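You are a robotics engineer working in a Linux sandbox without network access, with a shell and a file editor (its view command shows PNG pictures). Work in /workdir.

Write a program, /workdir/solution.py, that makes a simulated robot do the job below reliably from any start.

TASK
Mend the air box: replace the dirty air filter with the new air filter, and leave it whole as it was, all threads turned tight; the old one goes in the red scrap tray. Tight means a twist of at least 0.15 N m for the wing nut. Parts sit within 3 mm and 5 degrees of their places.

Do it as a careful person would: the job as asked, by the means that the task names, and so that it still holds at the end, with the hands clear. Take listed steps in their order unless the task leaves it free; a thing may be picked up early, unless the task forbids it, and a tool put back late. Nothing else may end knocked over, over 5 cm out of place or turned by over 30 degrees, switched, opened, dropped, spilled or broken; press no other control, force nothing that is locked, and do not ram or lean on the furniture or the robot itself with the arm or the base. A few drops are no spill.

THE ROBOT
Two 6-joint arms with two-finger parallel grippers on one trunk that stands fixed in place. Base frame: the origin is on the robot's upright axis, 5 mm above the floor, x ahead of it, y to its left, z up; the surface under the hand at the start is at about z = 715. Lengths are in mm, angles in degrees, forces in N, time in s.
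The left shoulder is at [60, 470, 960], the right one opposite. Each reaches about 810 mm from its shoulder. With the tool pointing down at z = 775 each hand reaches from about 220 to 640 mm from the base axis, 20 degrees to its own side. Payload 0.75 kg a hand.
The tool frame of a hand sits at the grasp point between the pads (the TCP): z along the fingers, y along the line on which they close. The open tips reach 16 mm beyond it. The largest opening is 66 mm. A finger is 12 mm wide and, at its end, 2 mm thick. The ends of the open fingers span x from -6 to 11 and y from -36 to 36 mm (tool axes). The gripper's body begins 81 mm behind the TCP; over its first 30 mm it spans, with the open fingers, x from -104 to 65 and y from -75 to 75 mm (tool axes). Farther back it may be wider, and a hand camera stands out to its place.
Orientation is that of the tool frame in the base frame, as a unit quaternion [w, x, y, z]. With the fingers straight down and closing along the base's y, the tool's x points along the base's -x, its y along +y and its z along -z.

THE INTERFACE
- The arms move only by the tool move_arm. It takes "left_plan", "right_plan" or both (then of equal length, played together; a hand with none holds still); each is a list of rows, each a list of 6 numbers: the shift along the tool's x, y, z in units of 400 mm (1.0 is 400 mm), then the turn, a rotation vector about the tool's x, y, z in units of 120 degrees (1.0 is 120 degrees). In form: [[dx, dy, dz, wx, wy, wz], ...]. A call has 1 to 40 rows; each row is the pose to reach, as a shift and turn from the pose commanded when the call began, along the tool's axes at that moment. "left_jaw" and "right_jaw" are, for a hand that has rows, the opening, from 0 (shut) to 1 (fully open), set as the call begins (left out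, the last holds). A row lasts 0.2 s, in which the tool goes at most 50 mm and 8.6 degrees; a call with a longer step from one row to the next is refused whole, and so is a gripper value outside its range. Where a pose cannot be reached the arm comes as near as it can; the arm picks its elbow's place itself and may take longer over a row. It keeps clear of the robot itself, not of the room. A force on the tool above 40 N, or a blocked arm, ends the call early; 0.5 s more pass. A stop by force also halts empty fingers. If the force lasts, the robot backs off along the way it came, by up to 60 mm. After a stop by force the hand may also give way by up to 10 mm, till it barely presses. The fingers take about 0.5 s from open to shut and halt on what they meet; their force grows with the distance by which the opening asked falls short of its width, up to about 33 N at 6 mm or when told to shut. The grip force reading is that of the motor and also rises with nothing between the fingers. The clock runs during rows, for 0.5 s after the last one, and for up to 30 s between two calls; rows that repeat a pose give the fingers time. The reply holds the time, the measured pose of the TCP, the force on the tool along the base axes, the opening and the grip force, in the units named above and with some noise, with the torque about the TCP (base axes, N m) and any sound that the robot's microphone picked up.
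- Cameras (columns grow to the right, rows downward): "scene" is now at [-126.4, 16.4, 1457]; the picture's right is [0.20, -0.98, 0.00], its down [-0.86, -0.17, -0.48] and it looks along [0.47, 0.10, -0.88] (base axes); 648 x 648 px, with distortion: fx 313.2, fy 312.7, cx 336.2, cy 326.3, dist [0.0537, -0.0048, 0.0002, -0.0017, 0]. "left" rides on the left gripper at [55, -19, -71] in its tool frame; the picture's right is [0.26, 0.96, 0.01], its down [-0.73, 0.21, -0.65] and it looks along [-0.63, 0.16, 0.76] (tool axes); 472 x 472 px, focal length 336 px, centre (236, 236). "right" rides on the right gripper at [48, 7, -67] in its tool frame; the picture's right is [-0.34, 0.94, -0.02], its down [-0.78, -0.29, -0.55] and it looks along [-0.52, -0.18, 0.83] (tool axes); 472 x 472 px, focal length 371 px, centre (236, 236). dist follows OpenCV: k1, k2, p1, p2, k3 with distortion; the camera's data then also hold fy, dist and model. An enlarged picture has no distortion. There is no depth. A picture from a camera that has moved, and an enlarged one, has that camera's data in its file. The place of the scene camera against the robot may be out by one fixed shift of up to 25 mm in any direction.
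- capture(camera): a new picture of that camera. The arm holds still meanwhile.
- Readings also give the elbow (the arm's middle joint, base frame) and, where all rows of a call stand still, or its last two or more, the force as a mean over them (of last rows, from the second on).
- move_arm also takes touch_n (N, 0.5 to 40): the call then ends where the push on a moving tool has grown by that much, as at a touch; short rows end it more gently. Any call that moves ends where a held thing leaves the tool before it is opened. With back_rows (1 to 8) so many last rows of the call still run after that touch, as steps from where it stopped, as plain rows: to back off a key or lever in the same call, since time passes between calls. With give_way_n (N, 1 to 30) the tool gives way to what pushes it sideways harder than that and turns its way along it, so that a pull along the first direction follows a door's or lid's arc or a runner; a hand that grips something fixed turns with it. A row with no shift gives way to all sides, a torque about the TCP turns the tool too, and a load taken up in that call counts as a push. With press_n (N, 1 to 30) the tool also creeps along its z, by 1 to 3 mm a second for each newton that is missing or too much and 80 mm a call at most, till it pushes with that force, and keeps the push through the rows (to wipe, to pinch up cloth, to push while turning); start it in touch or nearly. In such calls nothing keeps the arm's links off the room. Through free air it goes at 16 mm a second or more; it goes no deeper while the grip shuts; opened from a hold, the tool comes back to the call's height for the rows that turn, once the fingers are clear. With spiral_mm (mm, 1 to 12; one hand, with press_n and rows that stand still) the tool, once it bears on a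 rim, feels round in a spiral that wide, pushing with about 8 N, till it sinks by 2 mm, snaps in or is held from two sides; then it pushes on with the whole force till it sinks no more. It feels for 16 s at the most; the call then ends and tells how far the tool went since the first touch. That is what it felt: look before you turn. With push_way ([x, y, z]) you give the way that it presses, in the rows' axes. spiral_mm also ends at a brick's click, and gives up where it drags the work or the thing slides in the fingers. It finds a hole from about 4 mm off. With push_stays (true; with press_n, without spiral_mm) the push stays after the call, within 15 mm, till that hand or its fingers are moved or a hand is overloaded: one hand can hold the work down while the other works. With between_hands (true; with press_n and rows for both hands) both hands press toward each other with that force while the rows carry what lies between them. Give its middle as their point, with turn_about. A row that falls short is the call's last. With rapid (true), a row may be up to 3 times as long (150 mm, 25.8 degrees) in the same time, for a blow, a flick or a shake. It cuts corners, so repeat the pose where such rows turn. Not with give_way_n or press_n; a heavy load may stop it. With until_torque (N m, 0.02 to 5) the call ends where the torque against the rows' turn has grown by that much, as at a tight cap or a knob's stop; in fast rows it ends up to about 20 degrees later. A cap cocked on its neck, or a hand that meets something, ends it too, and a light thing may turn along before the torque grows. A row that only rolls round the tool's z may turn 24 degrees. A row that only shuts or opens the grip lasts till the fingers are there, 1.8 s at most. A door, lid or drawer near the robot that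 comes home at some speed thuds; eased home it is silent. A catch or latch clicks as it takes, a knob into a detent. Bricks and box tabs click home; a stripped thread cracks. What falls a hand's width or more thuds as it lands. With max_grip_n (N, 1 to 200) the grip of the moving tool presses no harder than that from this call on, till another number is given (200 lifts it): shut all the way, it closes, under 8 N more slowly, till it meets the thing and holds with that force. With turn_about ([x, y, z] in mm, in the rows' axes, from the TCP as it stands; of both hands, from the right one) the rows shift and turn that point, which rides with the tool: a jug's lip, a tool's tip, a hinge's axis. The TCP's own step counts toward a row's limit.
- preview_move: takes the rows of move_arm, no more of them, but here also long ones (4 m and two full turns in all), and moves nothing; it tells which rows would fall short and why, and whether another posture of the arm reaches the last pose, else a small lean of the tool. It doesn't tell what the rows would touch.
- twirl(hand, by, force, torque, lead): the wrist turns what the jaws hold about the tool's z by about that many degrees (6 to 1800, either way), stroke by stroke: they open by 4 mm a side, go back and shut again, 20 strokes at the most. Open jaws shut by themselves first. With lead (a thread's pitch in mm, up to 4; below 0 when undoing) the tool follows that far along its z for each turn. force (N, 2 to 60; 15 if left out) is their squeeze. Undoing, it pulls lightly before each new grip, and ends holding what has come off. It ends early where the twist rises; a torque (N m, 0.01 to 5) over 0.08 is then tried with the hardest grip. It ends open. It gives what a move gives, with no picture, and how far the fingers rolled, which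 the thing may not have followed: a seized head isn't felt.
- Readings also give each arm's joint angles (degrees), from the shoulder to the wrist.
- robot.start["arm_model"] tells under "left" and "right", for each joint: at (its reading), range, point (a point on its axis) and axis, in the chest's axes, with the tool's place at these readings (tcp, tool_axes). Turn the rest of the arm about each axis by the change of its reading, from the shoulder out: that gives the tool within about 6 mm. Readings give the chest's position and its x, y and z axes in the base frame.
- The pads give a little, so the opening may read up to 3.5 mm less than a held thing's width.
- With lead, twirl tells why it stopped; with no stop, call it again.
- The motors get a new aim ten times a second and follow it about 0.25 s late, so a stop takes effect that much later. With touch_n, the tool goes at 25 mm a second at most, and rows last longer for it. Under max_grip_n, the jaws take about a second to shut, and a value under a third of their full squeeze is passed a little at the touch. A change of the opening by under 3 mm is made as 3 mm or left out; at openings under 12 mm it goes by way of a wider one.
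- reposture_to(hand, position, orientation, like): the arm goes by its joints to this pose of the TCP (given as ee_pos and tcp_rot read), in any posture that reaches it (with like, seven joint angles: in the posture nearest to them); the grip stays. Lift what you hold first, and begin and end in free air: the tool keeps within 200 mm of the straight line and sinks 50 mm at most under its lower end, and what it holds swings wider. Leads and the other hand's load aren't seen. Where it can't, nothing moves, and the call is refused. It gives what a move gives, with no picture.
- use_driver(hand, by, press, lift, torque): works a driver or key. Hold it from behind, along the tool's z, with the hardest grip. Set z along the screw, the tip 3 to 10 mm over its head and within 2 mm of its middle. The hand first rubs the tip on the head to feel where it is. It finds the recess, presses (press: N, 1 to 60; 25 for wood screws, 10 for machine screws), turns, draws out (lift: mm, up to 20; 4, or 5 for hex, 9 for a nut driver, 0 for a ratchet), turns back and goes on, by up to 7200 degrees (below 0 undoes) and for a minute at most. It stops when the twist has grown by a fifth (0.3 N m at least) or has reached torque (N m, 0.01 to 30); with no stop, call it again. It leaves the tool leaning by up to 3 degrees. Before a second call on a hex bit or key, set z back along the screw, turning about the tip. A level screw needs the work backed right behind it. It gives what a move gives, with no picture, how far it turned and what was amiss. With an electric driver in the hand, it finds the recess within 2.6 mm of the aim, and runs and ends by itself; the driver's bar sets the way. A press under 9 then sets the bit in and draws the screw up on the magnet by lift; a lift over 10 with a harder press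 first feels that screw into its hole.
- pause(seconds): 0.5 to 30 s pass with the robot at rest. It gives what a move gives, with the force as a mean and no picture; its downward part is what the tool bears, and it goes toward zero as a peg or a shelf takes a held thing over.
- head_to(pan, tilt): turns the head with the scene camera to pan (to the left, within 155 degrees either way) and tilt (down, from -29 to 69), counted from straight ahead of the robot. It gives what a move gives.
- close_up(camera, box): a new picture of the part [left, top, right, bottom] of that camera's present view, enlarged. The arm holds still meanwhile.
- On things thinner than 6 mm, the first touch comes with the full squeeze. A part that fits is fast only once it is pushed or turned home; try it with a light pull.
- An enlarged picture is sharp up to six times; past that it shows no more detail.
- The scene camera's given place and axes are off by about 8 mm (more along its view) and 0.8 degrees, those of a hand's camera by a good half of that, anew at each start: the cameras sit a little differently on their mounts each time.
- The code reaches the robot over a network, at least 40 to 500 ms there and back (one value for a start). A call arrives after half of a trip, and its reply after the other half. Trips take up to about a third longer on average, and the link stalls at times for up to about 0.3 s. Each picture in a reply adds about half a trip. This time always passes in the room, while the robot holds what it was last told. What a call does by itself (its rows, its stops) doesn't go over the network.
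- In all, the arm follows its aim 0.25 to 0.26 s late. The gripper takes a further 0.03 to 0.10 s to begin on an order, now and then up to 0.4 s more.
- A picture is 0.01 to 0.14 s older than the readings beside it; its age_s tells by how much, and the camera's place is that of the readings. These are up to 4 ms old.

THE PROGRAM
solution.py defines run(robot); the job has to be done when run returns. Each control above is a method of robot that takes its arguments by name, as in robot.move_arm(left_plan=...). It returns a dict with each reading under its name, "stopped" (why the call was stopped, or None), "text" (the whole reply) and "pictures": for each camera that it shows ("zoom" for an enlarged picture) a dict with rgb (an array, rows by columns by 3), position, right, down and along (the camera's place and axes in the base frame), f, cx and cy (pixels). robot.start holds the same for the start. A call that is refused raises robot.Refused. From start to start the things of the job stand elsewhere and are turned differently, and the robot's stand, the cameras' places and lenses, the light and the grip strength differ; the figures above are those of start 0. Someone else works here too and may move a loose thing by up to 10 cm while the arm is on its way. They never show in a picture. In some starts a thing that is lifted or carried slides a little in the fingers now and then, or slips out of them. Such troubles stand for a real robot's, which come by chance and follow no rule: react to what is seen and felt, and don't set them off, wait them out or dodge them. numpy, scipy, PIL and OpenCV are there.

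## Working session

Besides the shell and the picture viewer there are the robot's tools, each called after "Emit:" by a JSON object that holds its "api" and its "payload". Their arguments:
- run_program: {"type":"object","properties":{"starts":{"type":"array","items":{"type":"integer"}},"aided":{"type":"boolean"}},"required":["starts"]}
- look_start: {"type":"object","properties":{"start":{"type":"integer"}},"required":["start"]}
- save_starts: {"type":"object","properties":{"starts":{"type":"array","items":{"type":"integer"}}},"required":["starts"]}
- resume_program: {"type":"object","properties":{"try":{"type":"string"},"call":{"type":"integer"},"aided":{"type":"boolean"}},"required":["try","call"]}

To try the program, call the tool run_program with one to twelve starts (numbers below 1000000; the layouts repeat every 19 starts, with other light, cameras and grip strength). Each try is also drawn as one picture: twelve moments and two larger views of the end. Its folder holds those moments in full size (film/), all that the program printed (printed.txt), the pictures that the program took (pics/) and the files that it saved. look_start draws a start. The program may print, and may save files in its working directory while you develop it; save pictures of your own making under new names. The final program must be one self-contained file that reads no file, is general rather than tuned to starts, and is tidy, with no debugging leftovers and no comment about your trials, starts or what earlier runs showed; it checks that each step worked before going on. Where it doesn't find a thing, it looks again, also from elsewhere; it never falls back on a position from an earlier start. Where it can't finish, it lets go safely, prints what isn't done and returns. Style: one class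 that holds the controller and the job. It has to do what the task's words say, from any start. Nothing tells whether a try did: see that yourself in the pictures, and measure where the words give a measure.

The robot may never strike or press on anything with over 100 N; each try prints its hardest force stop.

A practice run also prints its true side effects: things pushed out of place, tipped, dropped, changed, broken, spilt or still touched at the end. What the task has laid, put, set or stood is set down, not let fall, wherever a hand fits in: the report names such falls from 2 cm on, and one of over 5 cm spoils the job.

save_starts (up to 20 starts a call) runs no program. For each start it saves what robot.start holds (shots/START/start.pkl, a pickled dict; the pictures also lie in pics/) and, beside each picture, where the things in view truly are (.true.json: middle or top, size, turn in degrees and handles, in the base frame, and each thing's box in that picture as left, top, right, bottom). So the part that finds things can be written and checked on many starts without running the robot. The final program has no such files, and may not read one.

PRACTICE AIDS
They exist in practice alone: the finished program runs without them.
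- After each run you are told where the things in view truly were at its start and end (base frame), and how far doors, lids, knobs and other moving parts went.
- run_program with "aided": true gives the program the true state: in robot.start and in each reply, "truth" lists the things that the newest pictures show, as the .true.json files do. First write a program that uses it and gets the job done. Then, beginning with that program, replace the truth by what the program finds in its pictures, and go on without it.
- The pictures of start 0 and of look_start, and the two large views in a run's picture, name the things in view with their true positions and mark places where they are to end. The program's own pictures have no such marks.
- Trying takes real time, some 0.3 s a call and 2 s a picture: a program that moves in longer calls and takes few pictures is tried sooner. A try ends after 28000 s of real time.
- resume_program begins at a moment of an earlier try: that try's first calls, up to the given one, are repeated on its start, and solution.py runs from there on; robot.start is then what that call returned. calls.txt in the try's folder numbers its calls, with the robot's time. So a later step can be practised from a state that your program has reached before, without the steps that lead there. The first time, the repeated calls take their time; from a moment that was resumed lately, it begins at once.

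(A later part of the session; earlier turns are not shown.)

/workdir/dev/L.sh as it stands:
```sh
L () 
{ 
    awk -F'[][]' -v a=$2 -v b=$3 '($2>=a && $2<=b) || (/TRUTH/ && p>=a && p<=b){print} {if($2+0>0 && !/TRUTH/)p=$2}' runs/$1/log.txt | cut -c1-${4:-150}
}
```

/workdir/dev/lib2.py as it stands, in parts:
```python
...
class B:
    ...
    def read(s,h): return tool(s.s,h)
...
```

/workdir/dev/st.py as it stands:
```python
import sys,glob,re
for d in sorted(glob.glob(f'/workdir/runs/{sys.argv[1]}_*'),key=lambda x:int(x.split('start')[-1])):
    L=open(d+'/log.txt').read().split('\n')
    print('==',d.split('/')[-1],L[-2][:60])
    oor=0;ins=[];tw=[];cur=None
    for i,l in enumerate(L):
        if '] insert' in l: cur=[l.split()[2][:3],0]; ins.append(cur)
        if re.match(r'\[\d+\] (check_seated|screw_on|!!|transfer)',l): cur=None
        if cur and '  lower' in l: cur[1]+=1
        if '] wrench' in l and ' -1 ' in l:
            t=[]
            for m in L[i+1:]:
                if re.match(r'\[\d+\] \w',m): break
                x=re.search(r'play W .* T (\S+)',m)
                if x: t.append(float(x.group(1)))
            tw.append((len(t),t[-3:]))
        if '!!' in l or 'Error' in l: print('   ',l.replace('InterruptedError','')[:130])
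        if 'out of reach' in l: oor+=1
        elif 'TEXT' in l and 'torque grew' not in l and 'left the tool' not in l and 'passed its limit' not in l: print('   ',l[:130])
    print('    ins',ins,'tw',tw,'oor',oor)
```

Emit:
{"api": "run_program", "payload": {"starts": [115,134,133,141,137,124,125,126,127,128,129,130], "aided": true}}

```text
start 115: the program ran to its end; ended at 1735 s after 1032 calls; force stops 0; side effects: none; picture: runs/039_start115/film.png
truly, at the start (base frame, mm): black air box middle [361.0, 21.0, 768.0], turned -152.0 degrees; new air filter middle [344.0, -201.0, 751.0], turned 112.0 degrees; grey air box cover middle [361.0, 21.0, 796.0], turned -152.0 degrees; wing nut middle [417.0, 51.0, 811.0], turned -152.0 degrees; wing nut middle [305.0, -10.0, 811.0], turned -152.0 degrees; scrap top [340.0, 258.0, 727.0], turned -91.0 degrees; red scrap tray middle [340.0, 258.0, 740.0], turned -91.0 degrees; valve spring middle [579.0, -82.0, 742.0], turned -36.0 degrees; small rag middle [722.0, -88.0, 901.0], its own corners [[662.0, -55.0, 893.0], [680.0, -130.0, 880.0], [781.0, -121.0, 912.0], [765.0, -41.0, 904.0]], 79% lying open; yellow cloth middle [264.0, -494.0, 740.0], its own corners [[208.0, -431.0, 724.0], [243.0, -522.0, 724.0], [352.0, -579.0, 724.0], [376.0, -468.0, 733.0]], 24% lying open; air box leaflet middle [574.0, 433.0, 856.0], turned -92.0 degrees
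truly, at the end (base frame, mm): black air box middle [359.0, 20.0, 768.0], turned -149.0 degrees; grey air box cover middle [359.0, 19.0, 796.0], turned -149.0 degrees; wing nut middle [414.0, 52.0, 811.0], turned -67.0 degrees; wing nut middle [304.0, -13.0, 811.0], turned 4.0 degrees; dirty air filter middle [345.0, 256.0, 755.0], turned -91.0 degrees; scrap top [340.0, 258.0, 727.0], turned -91.0 degrees; yellow cloth middle [264.0, -494.0, 740.0], its own corners [[208.0, -431.0, 724.0], [243.0, -522.0, 724.0], [352.0, -579.0, 724.0], [376.0, -468.0, 733.0]], 24% lying open; red scrap tray middle [340.0, 258.0, 740.0], turned -91.0 degrees; air box leaflet middle [574.0, 433.0, 856.0], turned -92.0 degrees; blue tray middle [488.0, -540.0, 737.0], turned -92.0 degrees

start 134: the program ran to its end; ended at 1669 s after 1023 calls; force stops 0; side effects: none; picture: runs/039_start134/film.png
truly, at the start (base frame, mm): black air box middle [361.0, 21.0, 770.0], turned -152.0 degrees; new air filter middle [344.0, -201.0, 753.0], turned 112.0 degrees; grey air box cover middle [361.0, 21.0, 798.0], turned -152.0 degrees; wing nut middle [417.0, 51.0, 813.0], turned -152.0 degrees; wing nut middle [305.0, -10.0, 813.0], turned -152.0 degrees; scrap top [340.0, 258.0, 729.0], turned -91.0 degrees; valve spring middle [579.0, -82.0, 744.0], turned -36.0 degrees; red scrap tray middle [340.0, 258.0, 742.0], turned -91.0 degrees; small rag middle [722.0, -88.0, 903.0], its own corners [[662.0, -55.0, 895.0], [680.0, -130.0, 882.0], [781.0, -120.0, 914.0], [765.0, -41.0, 906.0]], 79% lying open; narrow oily rag middle [745.0, 11.0, 906.0], its own corners [[668.0, 3.0, 892.0], [736.0, -66.0, 900.0], [815.0, 15.0, 926.0], [744.0, 84.0, 920.0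]], 76% lying open; yellow cloth middle [264.0, -494.0, 742.0], its own corners [[208.0, -431.0, 726.0], [243.0, -522.0, 726.0], [352.0, -579.0, 726.0], [376.0, -468.0, 735.0]], 24% lying open; air box leaflet middle [574.0, 433.0, 857.0], turned -92.0 degrees
truly, at the end (base frame, mm): black air box middle [361.0, 24.0, 770.0], turned -150.0 degrees; grey air box cover middle [362.0, 24.0, 798.0], turned -150.0 degrees; wing nut middle [416.0, 56.0, 813.0], turned 18.0 degrees; wing nut middle [306.0, -8.0, 813.0], turned 18.0 degrees; dirty air filter middle [341.0, 249.0, 757.0], turned -91.0 degrees; scrap top [340.0, 258.0, 729.0], turned -91.0 degrees; yellow cloth middle [264.0, -494.0, 742.0], its own corners [[208.0, -431.0, 726.0], [243.0, -522.0, 726.0], [352.0, -579.0, 726.0], [376.0, -468.0, 735.0]], 24% lying open; red scrap tray middle [340.0, 258.0, 742.0], turned -91.0 degrees; air box leaflet middle [574.0, 433.0, 857.0], turned -92.0 degrees; blue tray middle [488.0, -540.0, 739.0], turned -92.0 degrees
truly, parts that move: scooter wheel turns from 0 (shut) to 360 (open) degrees: 0 at the start, 0 to 0 on the way, 0 at the end

start 133: the program ran to its end; ended at 2150 s after 1086 calls; force stops 0; side effects: none; picture: runs/039_start133/film.png
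truly, at the start (base frame, mm): black air box middle [345.0, -10.0, 767.0], turned -141.0 degrees; new air filter middle [418.0, -227.0, 749.0], turned -90.0 degrees; grey air box cover middle [345.0, -10.0, 794.0], turned -141.0 degrees; wing nut middle [395.0, 31.0, 810.0], turned -141.0 degrees; wing nut middle [295.0, -50.0, 810.0], turned -141.0 degrees; scrap top [348.0, 317.0, 725.0], turned -90.0 degrees; red scrap tray middle [348.0, 317.0, 739.0], turned -90.0 degrees; valve spring middle [544.0, -195.0, 740.0], turned -125.0 degrees
truly, at the end (base frame, mm): black air box middle [343.0, -8.0, 767.0], turned -138.0 degrees; grey air box cover middle [344.0, -7.0, 794.0], turned -138.0 degrees; wing nut middle [391.0, 35.0, 810.0], turned 32.0 degrees; wing nut middle [296.0, -50.0, 810.0], turned 9.0 degrees; dirty air filter middle [352.0, 316.0, 753.0], turned -89.0 degrees; scrap top [348.0, 317.0, 725.0], turned -90.0 degrees; yellow cloth middle [309.0, -535.0, 739.0], its own corners [[251.0, -475.0, 722.0], [290.0, -565.0, 722.0], [400.0, -616.0, 722.0], [420.0, -505.0, 731.0]], 24% lying open; red scrap tray middle [348.0, 317.0, 739.0], turned -90.0 degrees; air box leaflet middle [562.0, 450.0, 855.0], turned -88.0 degrees

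start 141: the program ran to its end; ended at 1506 s after 921 calls; force stops 0; side effects: none; picture: runs/039_start141/film.png
truly, at the start (base frame, mm): black air box middle [294.0, 41.0, 764.0], turned -90.0 degrees; new air filter middle [468.0, -157.0, 747.0], turned 173.0 degrees; grey air box cover middle [294.0, 41.0, 792.0], turned -90.0 degrees; wing nut middle [294.0, 105.0, 807.0], turned -90.0 degrees; wing nut middle [294.0, -23.0, 807.0], turned -90.0 degrees; scrap top [288.0, 320.0, 723.0], turned -80.0 degrees; red scrap tray middle [288.0, 320.0, 736.0], turned -80.0 degrees; air box leaflet middle [482.0, 445.0, 851.0], turned -81.0 degrees; T-handle scraper middle [739.0, 263.0, 913.0], turned 179.0 degrees; cream-handled pick middle [743.0, 237.0, 912.0], turned -4.0 degrees; cylinder head middle [753.0, 398.0, 958.0], turned -88.0 degrees
truly, at the end (base frame, mm): black air box middle [291.0, 41.0, 764.0], turned -90.0 degrees; grey air box cover middle [290.0, 41.0, 792.0], turned -90.0 degrees; wing nut middle [290.0, 105.0, 807.0], turned 118.0 degrees; wing nut middle [291.0, -23.0, 807.0], turned 15.0 degrees; dirty air filter middle [288.0, 319.0, 751.0], turned -81.0 degrees; scrap top [288.0, 320.0, 723.0], turned -80.0 degrees; air box leaflet middle [482.0, 445.0, 851.0], turned -81.0 degrees; red scrap tray middle [288.0, 320.0, 736.0], turned -80.0 degrees; yellow cloth middle [345.0, -525.0, 736.0], its own corners [[279.0, -473.0, 719.0], [330.0, -557.0, 719.0], [446.0, -594.0, 719.0], [451.0, -481.0, 728.0]], 24% lying open

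start 137: the program ran to its end; ended at 1553 s after 1001 calls; force stops 0; side effects: none; picture: runs/039_start137/film.png
truly, at the start (base frame, mm): black air box middle [404.0, 36.0, 760.0], turned -160.0 degrees; new air filter middle [416.0, -225.0, 742.0], turned 11.0 degrees; grey air box cover middle [404.0, 36.0, 787.0], turned -160.0 degrees; wing nut middle [464.0, 57.0, 803.0], turned -160.0 degrees; wing nut middle [344.0, 14.0, 803.0], turned -160.0 degrees; scrap top [347.0, 324.0, 718.0], turned -66.0 degrees; red scrap tray middle [347.0, 324.0, 732.0], turned -66.0 degrees; valve spring middle [589.0, -47.0, 733.0], turned -94.0 degrees; T-handle scraper middle [794.0, 259.0, 909.0], turned 178.0 degrees; yellow cloth middle [338.0, -481.0, 732.0], its own corners [[279.0, -421.0, 715.0], [320.0, -510.0, 715.0], [431.0, -559.0, 715.0], [449.0, -448.0, 724.0]], 24% lying open; small rag middle [768.0, -45.0, 892.0], its own corners [[706.0, -16.0, 885.0], [729.0, -89.0, 871.0], [829.0, -73.0, 904.0], [808.0, 5.0, 896.0]], 79% lying open; cream-handled pick middle [798.0, 232.0, 908.0], turned -4.0 degrees; air box leaflet middle [572.0, 497.0, 848.0], turned -87.0 degrees; narrow oily rag middle [784.0, 55.0, 895.0], its own corners [[708.0, 43.0, 882.0], [781.0, -22.0, 890.0], [854.0, 64.0, 915.0], [779.0, 129.0, 910.0]], 76% lying open
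truly, at the end (base frame, mm): black air box middle [402.0, 42.0, 760.0], turned -159.0 degrees; grey air box cover middle [403.0, 42.0, 787.0], turned -159.0 degrees; wing nut middle [462.0, 65.0, 803.0], turned -59.0 degrees; wing nut middle [342.0, 19.0, 803.0], turned 24.0 degrees; dirty air filter middle [350.0, 331.0, 746.0], turned 115.0 degrees; scrap top [347.0, 323.0, 718.0], turned -66.0 degrees; yellow cloth middle [338.0, -481.0, 732.0], its own corners [[279.0, -421.0, 715.0], [320.0, -510.0, 715.0], [431.0, -559.0, 715.0], [449.0, -448.0, 724.0]], 24% lying open; red scrap tray middle [347.0, 323.0, 732.0], turned -66.0 degrees; air box leaflet middle [572.0, 497.0, 848.0], turned -87.0 degrees

start 124: the program ran to its end; ended at 1620 s after 1058 calls; force stops 0; side effects: none; picture: runs/039_start124/film.png
truly, at the start (base frame, mm): black air box middle [442.0, 124.0, 773.0], turned -52.0 degrees; new air filter middle [489.0, -132.0, 755.0], turned 36.0 degrees; grey air box cover middle [442.0, 124.0, 800.0], turned -52.0 degrees; wing nut middle [403.0, 175.0, 816.0], turned -52.0 degrees; wing nut middle [482.0, 73.0, 816.0], turned -52.0 degrees; scrap top [304.0, 337.0, 731.0], turned -86.0 degrees; red scrap tray middle [304.0, 337.0, 745.0], turned -86.0 degrees; air box leaflet middle [532.0, 495.0, 860.0], turned -85.0 degrees; T-handle scraper middle [765.0, 321.0, 922.0], turned -176.0 degrees; valve spring middle [620.0, -76.0, 746.0], turned -27.0 degrees; cream-handled pick middle [771.0, 295.0, 921.0], turned 1.0 degrees; cylinder head middle [767.0, 456.0, 967.0], turned -83.0 degrees; small rag middle [768.0, 17.0, 905.0], its own corners [[703.0, 40.0, 898.0], [734.0, -31.0, 884.0], [831.0,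 -6.0, 917.0], [803.0, 70.0, 909.0]], 79% lying open
truly, at the end (base frame, mm): black air box middle [424.0, 138.0, 773.0], turned -54.0 degrees; grey air box cover middle [424.0, 139.0, 800.0], turned -54.0 degrees; wing nut middle [386.0, 190.0, 816.0], turned 117.0 degrees; wing nut middle [462.0, 87.0, 816.0], turned 23.0 degrees; dirty air filter middle [308.0, 331.0, 759.0], turned -86.0 degrees; scrap top [304.0, 337.0, 731.0], turned -86.0 degrees; red scrap tray middle [304.0, 337.0, 745.0], turned -86.0 degrees; air box leaflet middle [532.0, 495.0, 860.0], turned -85.0 degrees; yellow cloth middle [382.0, -458.0, 745.0], its own corners [[317.0, -405.0, 728.0], [366.0, -490.0, 728.0], [482.0, -528.0, 728.0], [489.0, -415.0, 737.0]], 24% lying open

start 125: the program ran to its end; ended at 1472 s after 1004 calls; force stops 0; side effects: none; picture: runs/039_start125/film.png
truly, at the start (base frame, mm): black air box middle [432.0, -178.0, 770.0], turned -102.0 degrees; new air filter middle [372.0, -407.0, 753.0], turned 97.0 degrees; grey air box cover middle [432.0, -178.0, 798.0], turned -102.0 degrees; wing nut middle [445.0, -116.0, 813.0], turned -102.0 degrees; wing nut middle [418.0, -241.0, 813.0], turned -102.0 degrees; scrap top [442.0, 89.0, 729.0], turned -100.0 degrees; red scrap tray middle [442.0, 89.0, 742.0], turned -100.0 degrees; valve spring middle [541.0, -393.0, 744.0], turned -151.0 degrees; air box leaflet middle [661.0, 209.0, 858.0], turned -100.0 degrees; yellow cloth middle [259.0, -678.0, 742.0], its own corners [[211.0, -609.0, 725.0], [235.0, -704.0, 725.0], [336.0, -772.0, 725.0], [374.0, -666.0, 734.0]], 24% lying open
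truly, at the end (base frame, mm): black air box middle [426.0, -180.0, 770.0], turned -103.0 degrees; new air filter middle [425.0, -181.0, 767.0], turned 77.0 degrees; grey air box cover middle [426.0, -180.0, 798.0], turned -103.0 degrees; wing nut middle [441.0, -118.0, 813.0], turned 97.0 degrees; wing nut middle [412.0, -242.0, 813.0], turned -96.0 degrees; dirty air filter middle [441.0, 88.0, 757.0], turned -101.0 degrees; scrap top [442.0, 89.0, 729.0], turned -100.0 degrees; valve spring middle [541.0, -393.0, 744.0], turned -151.0 degrees; yellow cloth middle [259.0, -678.0, 742.0], its own corners [[211.0, -609.0, 725.0], [235.0, -704.0, 725.0], [336.0, -772.0, 725.0], [374.0, -666.0, 734.0]], 24% lying open

start 126: the program ran to its end; ended at 1830 s after 1253 calls; force stops 0; side effects: none; picture: runs/039_start126/film.png
truly, at the start (base frame, mm): black air box middle [472.0, -32.0, 766.0], turned -36.0 degrees; new air filter middle [598.0, -306.0, 748.0], turned -180.0 degrees; grey air box cover middle [472.0, -32.0, 793.0], turned -36.0 degrees; wing nut middle [420.0, 5.0, 809.0], turned -36.0 degrees; wing nut middle [524.0, -70.0, 809.0], turned -36.0 degrees; scrap top [364.0, 243.0, 724.0], turned -66.0 degrees; red scrap tray middle [364.0, 243.0, 738.0], turned -66.0 degrees; valve spring middle [684.0, -133.0, 739.0], turned -37.0 degrees; air box leaflet middle [590.0, 386.0, 853.0], turned -82.0 degrees
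truly, at the end (base frame, mm): black air box middle [464.0, -30.0, 766.0], turned -40.0 degrees; new air filter middle [463.0, -31.0, 762.0], turned 139.0 degrees; grey air box cover middle [464.0, -30.0, 793.0], turned -41.0 degrees; wing nut middle [415.0, 11.0, 809.0], turned -170.0 degrees; wing nut middle [513.0, -72.0, 809.0], turned 173.0 degrees; dirty air filter middle [364.0, 242.0, 752.0], turned -67.0 degrees; scrap top [364.0, 243.0, 724.0], turned -66.0 degrees; red scrap tray middle [364.0, 243.0, 738.0], turned -66.0 degrees; yellow cloth middle [437.0, -574.0, 737.0], its own corners [[373.0, -519.0, 721.0], [421.0, -605.0, 721.0], [536.0, -645.0, 721.0], [545.0, -532.0, 730.0]], 24% lying open; air box leaflet middle [590.0, 386.0, 853.0], turned -82.0 degrees

start 127: the program ran to its end; ended at 1800 s after 1054 calls; force stops 0; side effects: none; picture: runs/039_start127/film.png
truly, at the start (base frame, mm): black air box middle [454.0, 52.0, 769.0], turned -42.0 degrees; new air filter middle [595.0, -163.0, 751.0], turned 98.0 degrees; grey air box cover middle [454.0, 52.0, 796.0], turned -42.0 degrees; wing nut middle [406.0, 95.0, 812.0], turned -42.0 degrees; wing nut middle [501.0, 9.0, 812.0], turned -42.0 degrees; scrap top [332.0, 340.0, 727.0], turned -73.0 degrees; red scrap tray middle [332.0, 340.0, 741.0], turned -73.0 degrees; air box leaflet middle [537.0, 494.0, 856.0], turned -76.0 degrees
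truly, at the end (base frame, mm): black air box middle [452.0, 57.0, 769.0], turned -41.0 degrees; grey air box cover middle [451.0, 58.0, 796.0], turned -41.0 degrees; wing nut middle [403.0, 99.0, 812.0], turned -146.0 degrees; wing nut middle [500.0, 15.0, 812.0], turned -69.0 degrees; dirty air filter middle [331.0, 349.0, 755.0], turned -72.0 degrees; scrap top [332.0, 340.0, 727.0], turned -73.0 degrees; red scrap tray middle [332.0, 340.0, 741.0], turned -73.0 degrees; air box leaflet middle [537.0, 494.0, 856.0], turned -76.0 degrees; yellow cloth middle [493.0, -465.0, 741.0], its own corners [[424.0, -418.0, 724.0], [481.0, -498.0, 724.0], [600.0, -524.0, 724.0], [596.0, -411.0, 733.0]], 24% lying open
truly, parts that move: scooter wheel turns from 0 (shut) to 360 (open) degrees: 0 at the start, 0 to 0 on the way, 0 at the end

start 128: the program ran to its end; ended at 1520 s after 999 calls; force stops 0; side effects: none; picture: runs/039_start128/film.png
truly, at the start (base frame, mm): black air box middle [383.0, -7.0, 773.0], turned -93.0 degrees; new air filter middle [486.0, -223.0, 755.0], turned 29.0 degrees; grey air box cover middle [383.0, -7.0, 800.0], turned -93.0 degrees; wing nut middle [387.0, 57.0, 816.0], turned -93.0 degrees; wing nut middle [380.0, -70.0, 816.0], turned -93.0 degrees; scrap top [389.0, 236.0, 731.0], turned -64.0 degrees; red scrap tray middle [389.0, 236.0, 745.0], turned -64.0 degrees; air box leaflet middle [598.0, 398.0, 860.0], turned -85.0 degrees
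truly, at the end (base frame, mm): black air box middle [380.0, -6.0, 773.0], turned -93.0 degrees; grey air box cover middle [379.0, -6.0, 800.0], turned -93.0 degrees; wing nut middle [383.0, 58.0, 816.0], turned 123.0 degrees; wing nut middle [376.0, -70.0, 816.0], turned -13.0 degrees; dirty air filter middle [389.0, 233.0, 759.0], turned -64.0 degrees; scrap top [389.0, 236.0, 731.0], turned -64.0 degrees; yellow cloth middle [415.0, -540.0, 744.0], its own corners [[351.0, -485.0, 728.0], [398.0, -571.0, 728.0], [513.0, -612.0, 728.0], [523.0, -500.0, 737.0]], 24% lying open; red scrap tray middle [389.0, 236.0, 745.0], turned -64.0 degrees; air box leaflet middle [598.0, 398.0, 860.0], turned -85.0 degrees

start 129: the program ran to its end; ended at 1568 s after 1022 calls; force stops 0; side effects: none; picture: runs/039_start129/film.png
truly, at the start (base frame, mm): black air box middle [461.0, -17.0, 764.0], turned -118.0 degrees; new air filter middle [488.0, -219.0, 747.0], turned 39.0 degrees; grey air box cover middle [461.0, -17.0, 792.0], turned -118.0 degrees; wing nut middle [491.0, 39.0, 807.0], turned -118.0 degrees; wing nut middle [431.0, -74.0, 807.0], turned -118.0 degrees; scrap top [332.0, 237.0, 723.0], turned -126.0 degrees; red scrap tray middle [332.0, 237.0, 736.0], turned -126.0 degrees; air box leaflet middle [533.0, 416.0, 852.0], turned -81.0 degrees; valve spring middle [676.0, -139.0, 738.0], turned -119.0 degrees
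truly, at the end (base frame, mm): black air box middle [455.0, -10.0, 764.0], turned -110.0 degrees; grey air box cover middle [456.0, -9.0, 792.0], turned -110.0 degrees; wing nut middle [476.0, 51.0, 807.0], turned 119.0 degrees; wing nut middle [433.0, -70.0, 807.0], turned 10.0 degrees; dirty air filter middle [333.0, 235.0, 751.0], turned -127.0 degrees; scrap top [332.0, 237.0, 723.0], turned -126.0 degrees; air box leaflet middle [533.0, 416.0, 852.0], turned -81.0 degrees; red scrap tray middle [332.0, 237.0, 736.0], turned -126.0 degrees; yellow cloth middle [429.0, -569.0, 736.0], its own corners [[362.0, -519.0, 720.0], [415.0, -601.0, 720.0], [533.0, -634.0, 720.0], [534.0, -521.0, 729.0]], 24% lying open

start 130: the program ran to its end; ended at 1737 s after 1156 calls; force stops 0; side effects: none; picture: runs/039_start130/film.png
truly, at the start (base frame, mm): black air box middle [429.0, 88.0, 761.0], turned -79.0 degrees; new air filter middle [618.0, -152.0, 743.0], turned -78.0 degrees; grey air box cover middle [429.0, 88.0, 788.0], turned -79.0 degrees; wing nut middle [417.0, 151.0, 804.0], turned -79.0 degrees; wing nut middle [440.0, 25.0, 804.0], turned -79.0 degrees; scrap top [421.0, 428.0, 719.0], turned -107.0 degrees; red scrap tray middle [421.0, 428.0, 733.0], turned -107.0 degrees; air box leaflet middle [633.0, 490.0, 848.0], turned -88.0 degrees; T-handle scraper middle [856.0, 294.0, 909.0], turned 179.0 degrees
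truly, at the end (base frame, mm): black air box middle [428.0, 93.0, 761.0], turned -80.0 degrees; grey air box cover middle [429.0, 94.0, 788.0], turned -80.0 degrees; wing nut middle [417.0, 156.0, 804.0], turned 121.0 degrees; wing nut middle [440.0, 30.0, 804.0], turned -75.0 degrees; dirty air filter middle [423.0, 434.0, 747.0], turned -107.0 degrees; scrap top [421.0, 428.0, 719.0], turned -107.0 degrees; red scrap tray middle [421.0, 428.0, 733.0], turned -107.0 degrees; yellow cloth middle [404.0, -448.0, 732.0], its own corners [[344.0, -389.0, 716.0], [386.0, -478.0, 716.0], [498.0, -526.0, 716.0], [515.0, -414.0, 725.0]], 24% lying open; air box leaflet middle [633.0, 490.0, 848.0], turned -88.0 degrees
```

```bash
cd /workdir && cp -r src src_039 && python3 dev/st.py 039 | sed 's/ tw .*//' | grep -v "ins \[\['new', 1\], \['cov', 1\], \['fir', 1\], \['sec', 1\]\]" | sed 's/ END.*//'; grep -h PRINT runs/039_*/log.txt | cut -d' ' -f3-8 | sort | uniq -c; python3 dev/mg.py 039 | cut -d' ' -f1-8 | sed 's/039_//g'
```

```text
== 039_start115 [1032]
    [390] !! transfer ('the dirty filter slipped out of the fingers') 
== 039_start124 [1058]
== 039_start125 [1004]
    [619] !! transfer ('the first wing nut is not where it was') 
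== 039_start126 [1253]
== 039_start127 [1054]
== 039_start128 [999]
== 039_start129 [1022]
    [622] !! transfer ('the first wing nut is not where it was') 
    ins [['new', 2], ['cov', 1], ['fir', 1], ['sec', 1]]
== 039_start130 [1156]
    [453] !! transfer ('the new filter slipped out of the fingers') 
== 039_start133 [1086]
    [454] !! transfer ('the new filter slipped out of the fingers') 
    ins [['new', 0], ['new', 1], ['cov', 1], ['fir', 1], ['sec', 1]]
== 039_start134 [1023]
    [441] !! transfer ('the new filter is not where it was') 
== 039_start137 [1001]
    [439] !! transfer ('the new filter lies otherwise than planned for') 
    [455] !! transfer ('the new filter lies otherwise than planned for') 
== 039_start141 [921]
      1 Starting over, as the dirty filter
      2 Starting over, as the first wing
      5 Starting over, as the new filter
     12 The new filter is in, the
max ang cover 12 1@115 0.8@128 0.8@127 0.7@137
max ang dirty 1 2.4@115
max ang new 12 1.5@133 1.3@128 1.1@125 0.9@141
max lower set_down 42 3.4@124 2.8@141 2.6@125 1.4@124
max lower set_down tray 12 10.8@141 3.3@125 3.1@134
max nut tilt 24 1.1@130 0.9@137 0.9@127 0.9@115
max nut xy 24 1.1@141 1.1@137 1@134 1@130
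max nut z(lim -3.5) 24 -5.2@126 -5.3@133 -5.3@125
max pos cover 12 2@115 1.8@137 1.5@129 1.4@130
max pos dirty 1 1.2@115
max pos new 12 1.8@127 1.7@134 1.6@129 1.6@128
max tray shift 12 9.1@133 8.2@115 7.9@127 7.4@141
min calibrate 24 0.82@125 0.89@129 0.89@134 0.91@141
min check_tray 12 0.57@130 0.67@133 0.68@124 0.68@134
min examine cover box 12 0.56@137 0.72@127 0.72@134
min examine dirty box 1 0.78@115
min examine dirty tray 12 0.8@124 0.8@130 0.8@134
min examine new astray 5 0.57@134 0.7@133 0.75@130
min examine new box 12 0.76@126 0.79@129 0.81@115
min examine nut astray 2 0.82@129 0.87@125
min examine nut box 24 0.87@126 0.91@130 0.91@134
min observed cover 56 1@115 1@115 1@115 1@115
min observed first 29 1@115 1@115 1@124 1@124
min observed new 65 1@115 1@115 1@115 1@115
min observed second 37 1@115 1@115 1@115 1@115
min registered scene 284 0.61@133 0.63@141 0.63@141 0.63@141
min sight calibrate airbox 24 0.8@124 0.83@127 0.85@115
min sight screw_on nut 287 0.82@134 0.84@134 0.85@134
min sight slide_box airbox 15 0.82@124 0.89@130 0.91@126
min sight transfer scraptra 13 0.93@129 0.93@137 0.94@115
min sight unscrew airbox 48 0.73@126 0.74@126 0.77@124
min sight unscrew nut 96 0.69@129 0.7@115 0.7@137
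min sight wrench airbox 24 0.59@141 0.77@126 0.78@129
min sight wrench nut 366 0.24@124 0.78@126 0.81@127
min watch box 187 0.58@141 0.63@141 0.68@141 0.71@115
```

```bash
cd /workdir && . dev/L.sh; L 039_start134 441 480 130 | grep -E "registered|examine|  find|sight" | head -16; echo; grep -B6 -m1 "examine_cover" runs/039_start137/log.txt | cut -c1-120;  echo; grep -B3 -A2 -E "sight_(first|second).* q 0.24" runs/039_start124/log.txt | cut -c1-120; python3 - <<'E'
import cv2,glob,numpy as np
ims=[cv2.resize(cv2.imread(sorted(glob.glob(f'/workdir/runs/{r}/*examine_{t}*.jpg'))[0]),(1140,380),interpolation=cv2.INTER_AREA) for r,t in (('039_start134','new'),('039_start137','cover'))]
cv2.imwrite('/tmp/m.png',np.vstack(ims))
E
```

```text
[441]   #82 sight_newfilte r q 0.00 [343.4 -198.9 725.7 112.2 0] chg [0 0 0 0 0 0] 
[441]   #83 sight_newfilte r q 0.22 [278.9 -133.4 737.7 120.6 0.8] chg [-64.4 65.5 12 0.7 0.4 8.4] 
[449]   #84 registered_ s q 0.81 [353.6 12.9 726.8 29.4 0.3] chg [-0.6 0 0.6 0.2 0.1 0] 
[450]   #85 registered_ s q 0.79 [354.3 12.8 726.1 29.4 0] chg [0.7 0 -0.6 -0.3 -0.1 0] 
[451]   #86 registered_ l q 0.78 [353.9 14 726.8 29.4 0.1] chg [-0.3 1.1 0.6 0.1 0 -0.1] 
[452]   #87 registered_ l q 0.88 [354.4 12.5 726.3 29.5 0.1] chg [0.4 -1.4 -0.8 -0.1 0 0.1] 
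[453]   #88 registered_ r q 0.75 [365.9 5.8 725 32 3.9] chg [11.7 -7.1 -1.3 -3.4 1.9 2.6] 
[454]   #89 registered_ r q 0.88 [355.9 26.4 717 29.6 0.2] chg [2.2 15.3 -10.7 3 -2.3 -3.4] 
[457]   #90 examine_newfilte slr q 0.01 [343 -199.5 726.9 113 0.3] chg [-0.4 -0.6 1.2 0.3 -0.1 0.8] 
[463]   #91 examine_newfilte slr q 0.57 [326.2 -306.2 729 112.8 0.9] chg [0.8 0.7 2.8 -0.8 -0.4 0.7] 3s
[463]   find astray [-181.3 -264 -11.2 83.4 0.9] true [-181.9 -261 -13 83 0]
[464]   #92 registered_ s q 0.81 [353.9 12.9 726.4 29.4 0.2] chg [-0.3 0 0.2 0.2 0.1 0] 
[465]   #93 registered_ s q 0.80 [354.3 12.8 726.1 29.5 0] chg [0.3 0 -0.3 -0.2 -0.1 0] 
[466]   #94 registered_ l q 0.80 [353.8 14.2 727 29.4 0.1] chg [-0.4 1.4 0.8 0.1 0 -0.1] 
[467]   #95 registered_ l q 0.89 [354.3 12.7 726.6 29.5 0] chg [0.4 -1.3 -0.7 -0.1 0 0.1] 
[468]   #96 registered_ r q 0.72 [352.9 6.4 729.7 30.6 1.1] chg [-1.3 -6.4 3.5 -0.1 1.1 1.1] 

[623]   #160 registered_ s q 0.86 [403.2 41 714.2 20.6 0.4] chg [1.4 -0.1 -1.6 -0.1 -0.4 0.2] 
[624]   #161 registered_ s q 0.90 [399.6 41.3 718.7 20.6 0.7] chg [-3.5 0.3 4.5 0.3 1.1 -0.1] 
[625]   #162 registered_ l q 0.89 [399.4 43.6 708.5 23.5 2.8] chg [-2.2 2.1 -7.4 -0.2 2.8 2.9] 
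[626]   #163 registered_ l q 0.80 [396.7 48.1 724.3 23.1 3.2] chg [-5.6 8.6 10.2 -0.5 0.4 -0.5] 
[627]   #164 registered_ r q 0.61 [402.1 41.5 714.9 20.1 0.1] chg [0.4 -0.1 -0.9 -0.1 0.1 -0.5] 
[628]   #165 registered_ r q 0.69 [401.7 43.5 715.1 20.5 0.2] chg [-0.1 1.5 -0.4 0.2 -0.1 0.3] 
[631]   #166 examine_cover slr q 0.56 [403 40.5 755.2 20.4 0.7] chg [0.1 0.3 -1 -0.7 -0.5 -0.3] 

[764]   spin -90 q6 -38.8 o 29.5 T 0.08 F [4.9, -4.8, -0.6] [393 188.6 827]
[765]   spin -90 q6 -128.8 o 1.8 T 0.04 F [3.0, -0.7, -2.8] [396.5 191.7 827.2]
[765] wrench first wing nut -1 26 left t 1196.6
[768]   #188 sight_firstnut l q 0.24 [395.8 193.4 806.9 -151.1 0] chg [-1.6 1.9 0.5 0 0 -73.8] 
[768]   #189 sight_firstnut l q 0.94 [387.4 189.7 806.7 -125.1 0.1] chg [-10 -1.8 0.3 0 0.1 -47.9] 
[771]   grip 11.9 27.8 [391 191.4 825.3]
```

View /tmp/m.png

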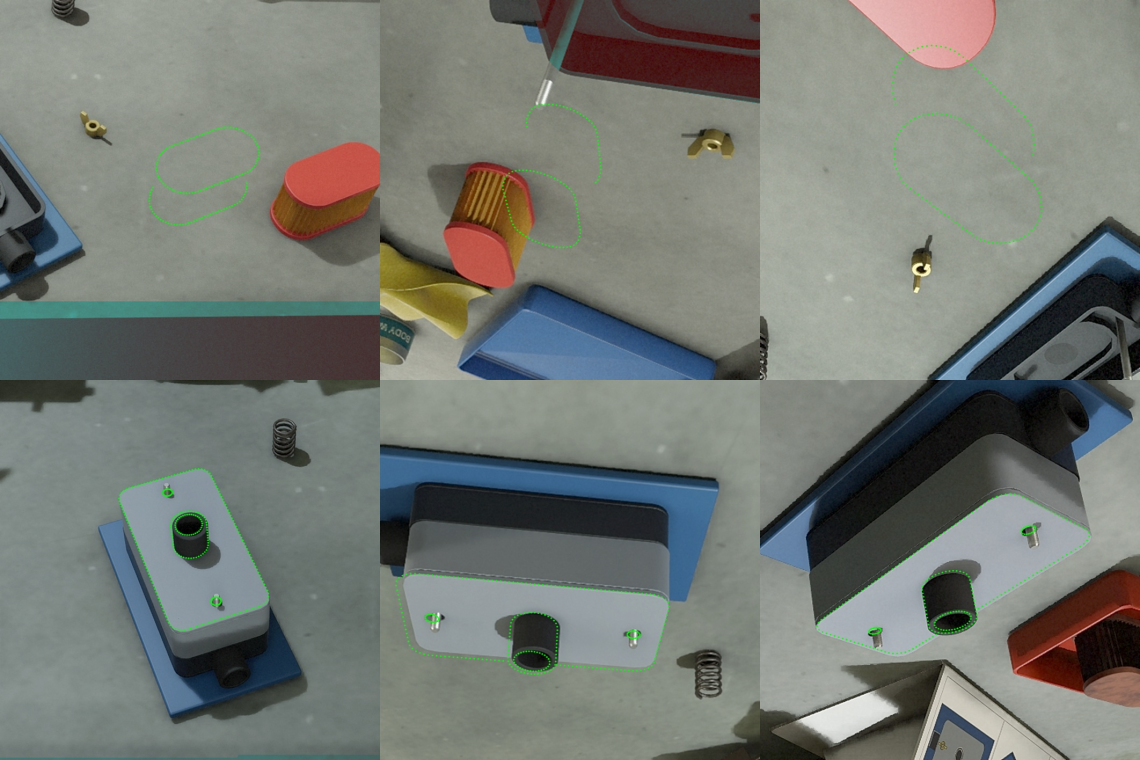

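```bash
cd /workdir && cat src/a_vision.py src/b_job.py > solution.py && python3 -c "import ast;ast.parse(open('solution.py').read())" && md5sum solution.py && grep -cE "DEBUG|pickle|truth|imwrite|open\(" solution.py; cp solution.py final_040.py
```

```text
1202deab5bad976c445a30ec9ca44867  solution.py
0
```

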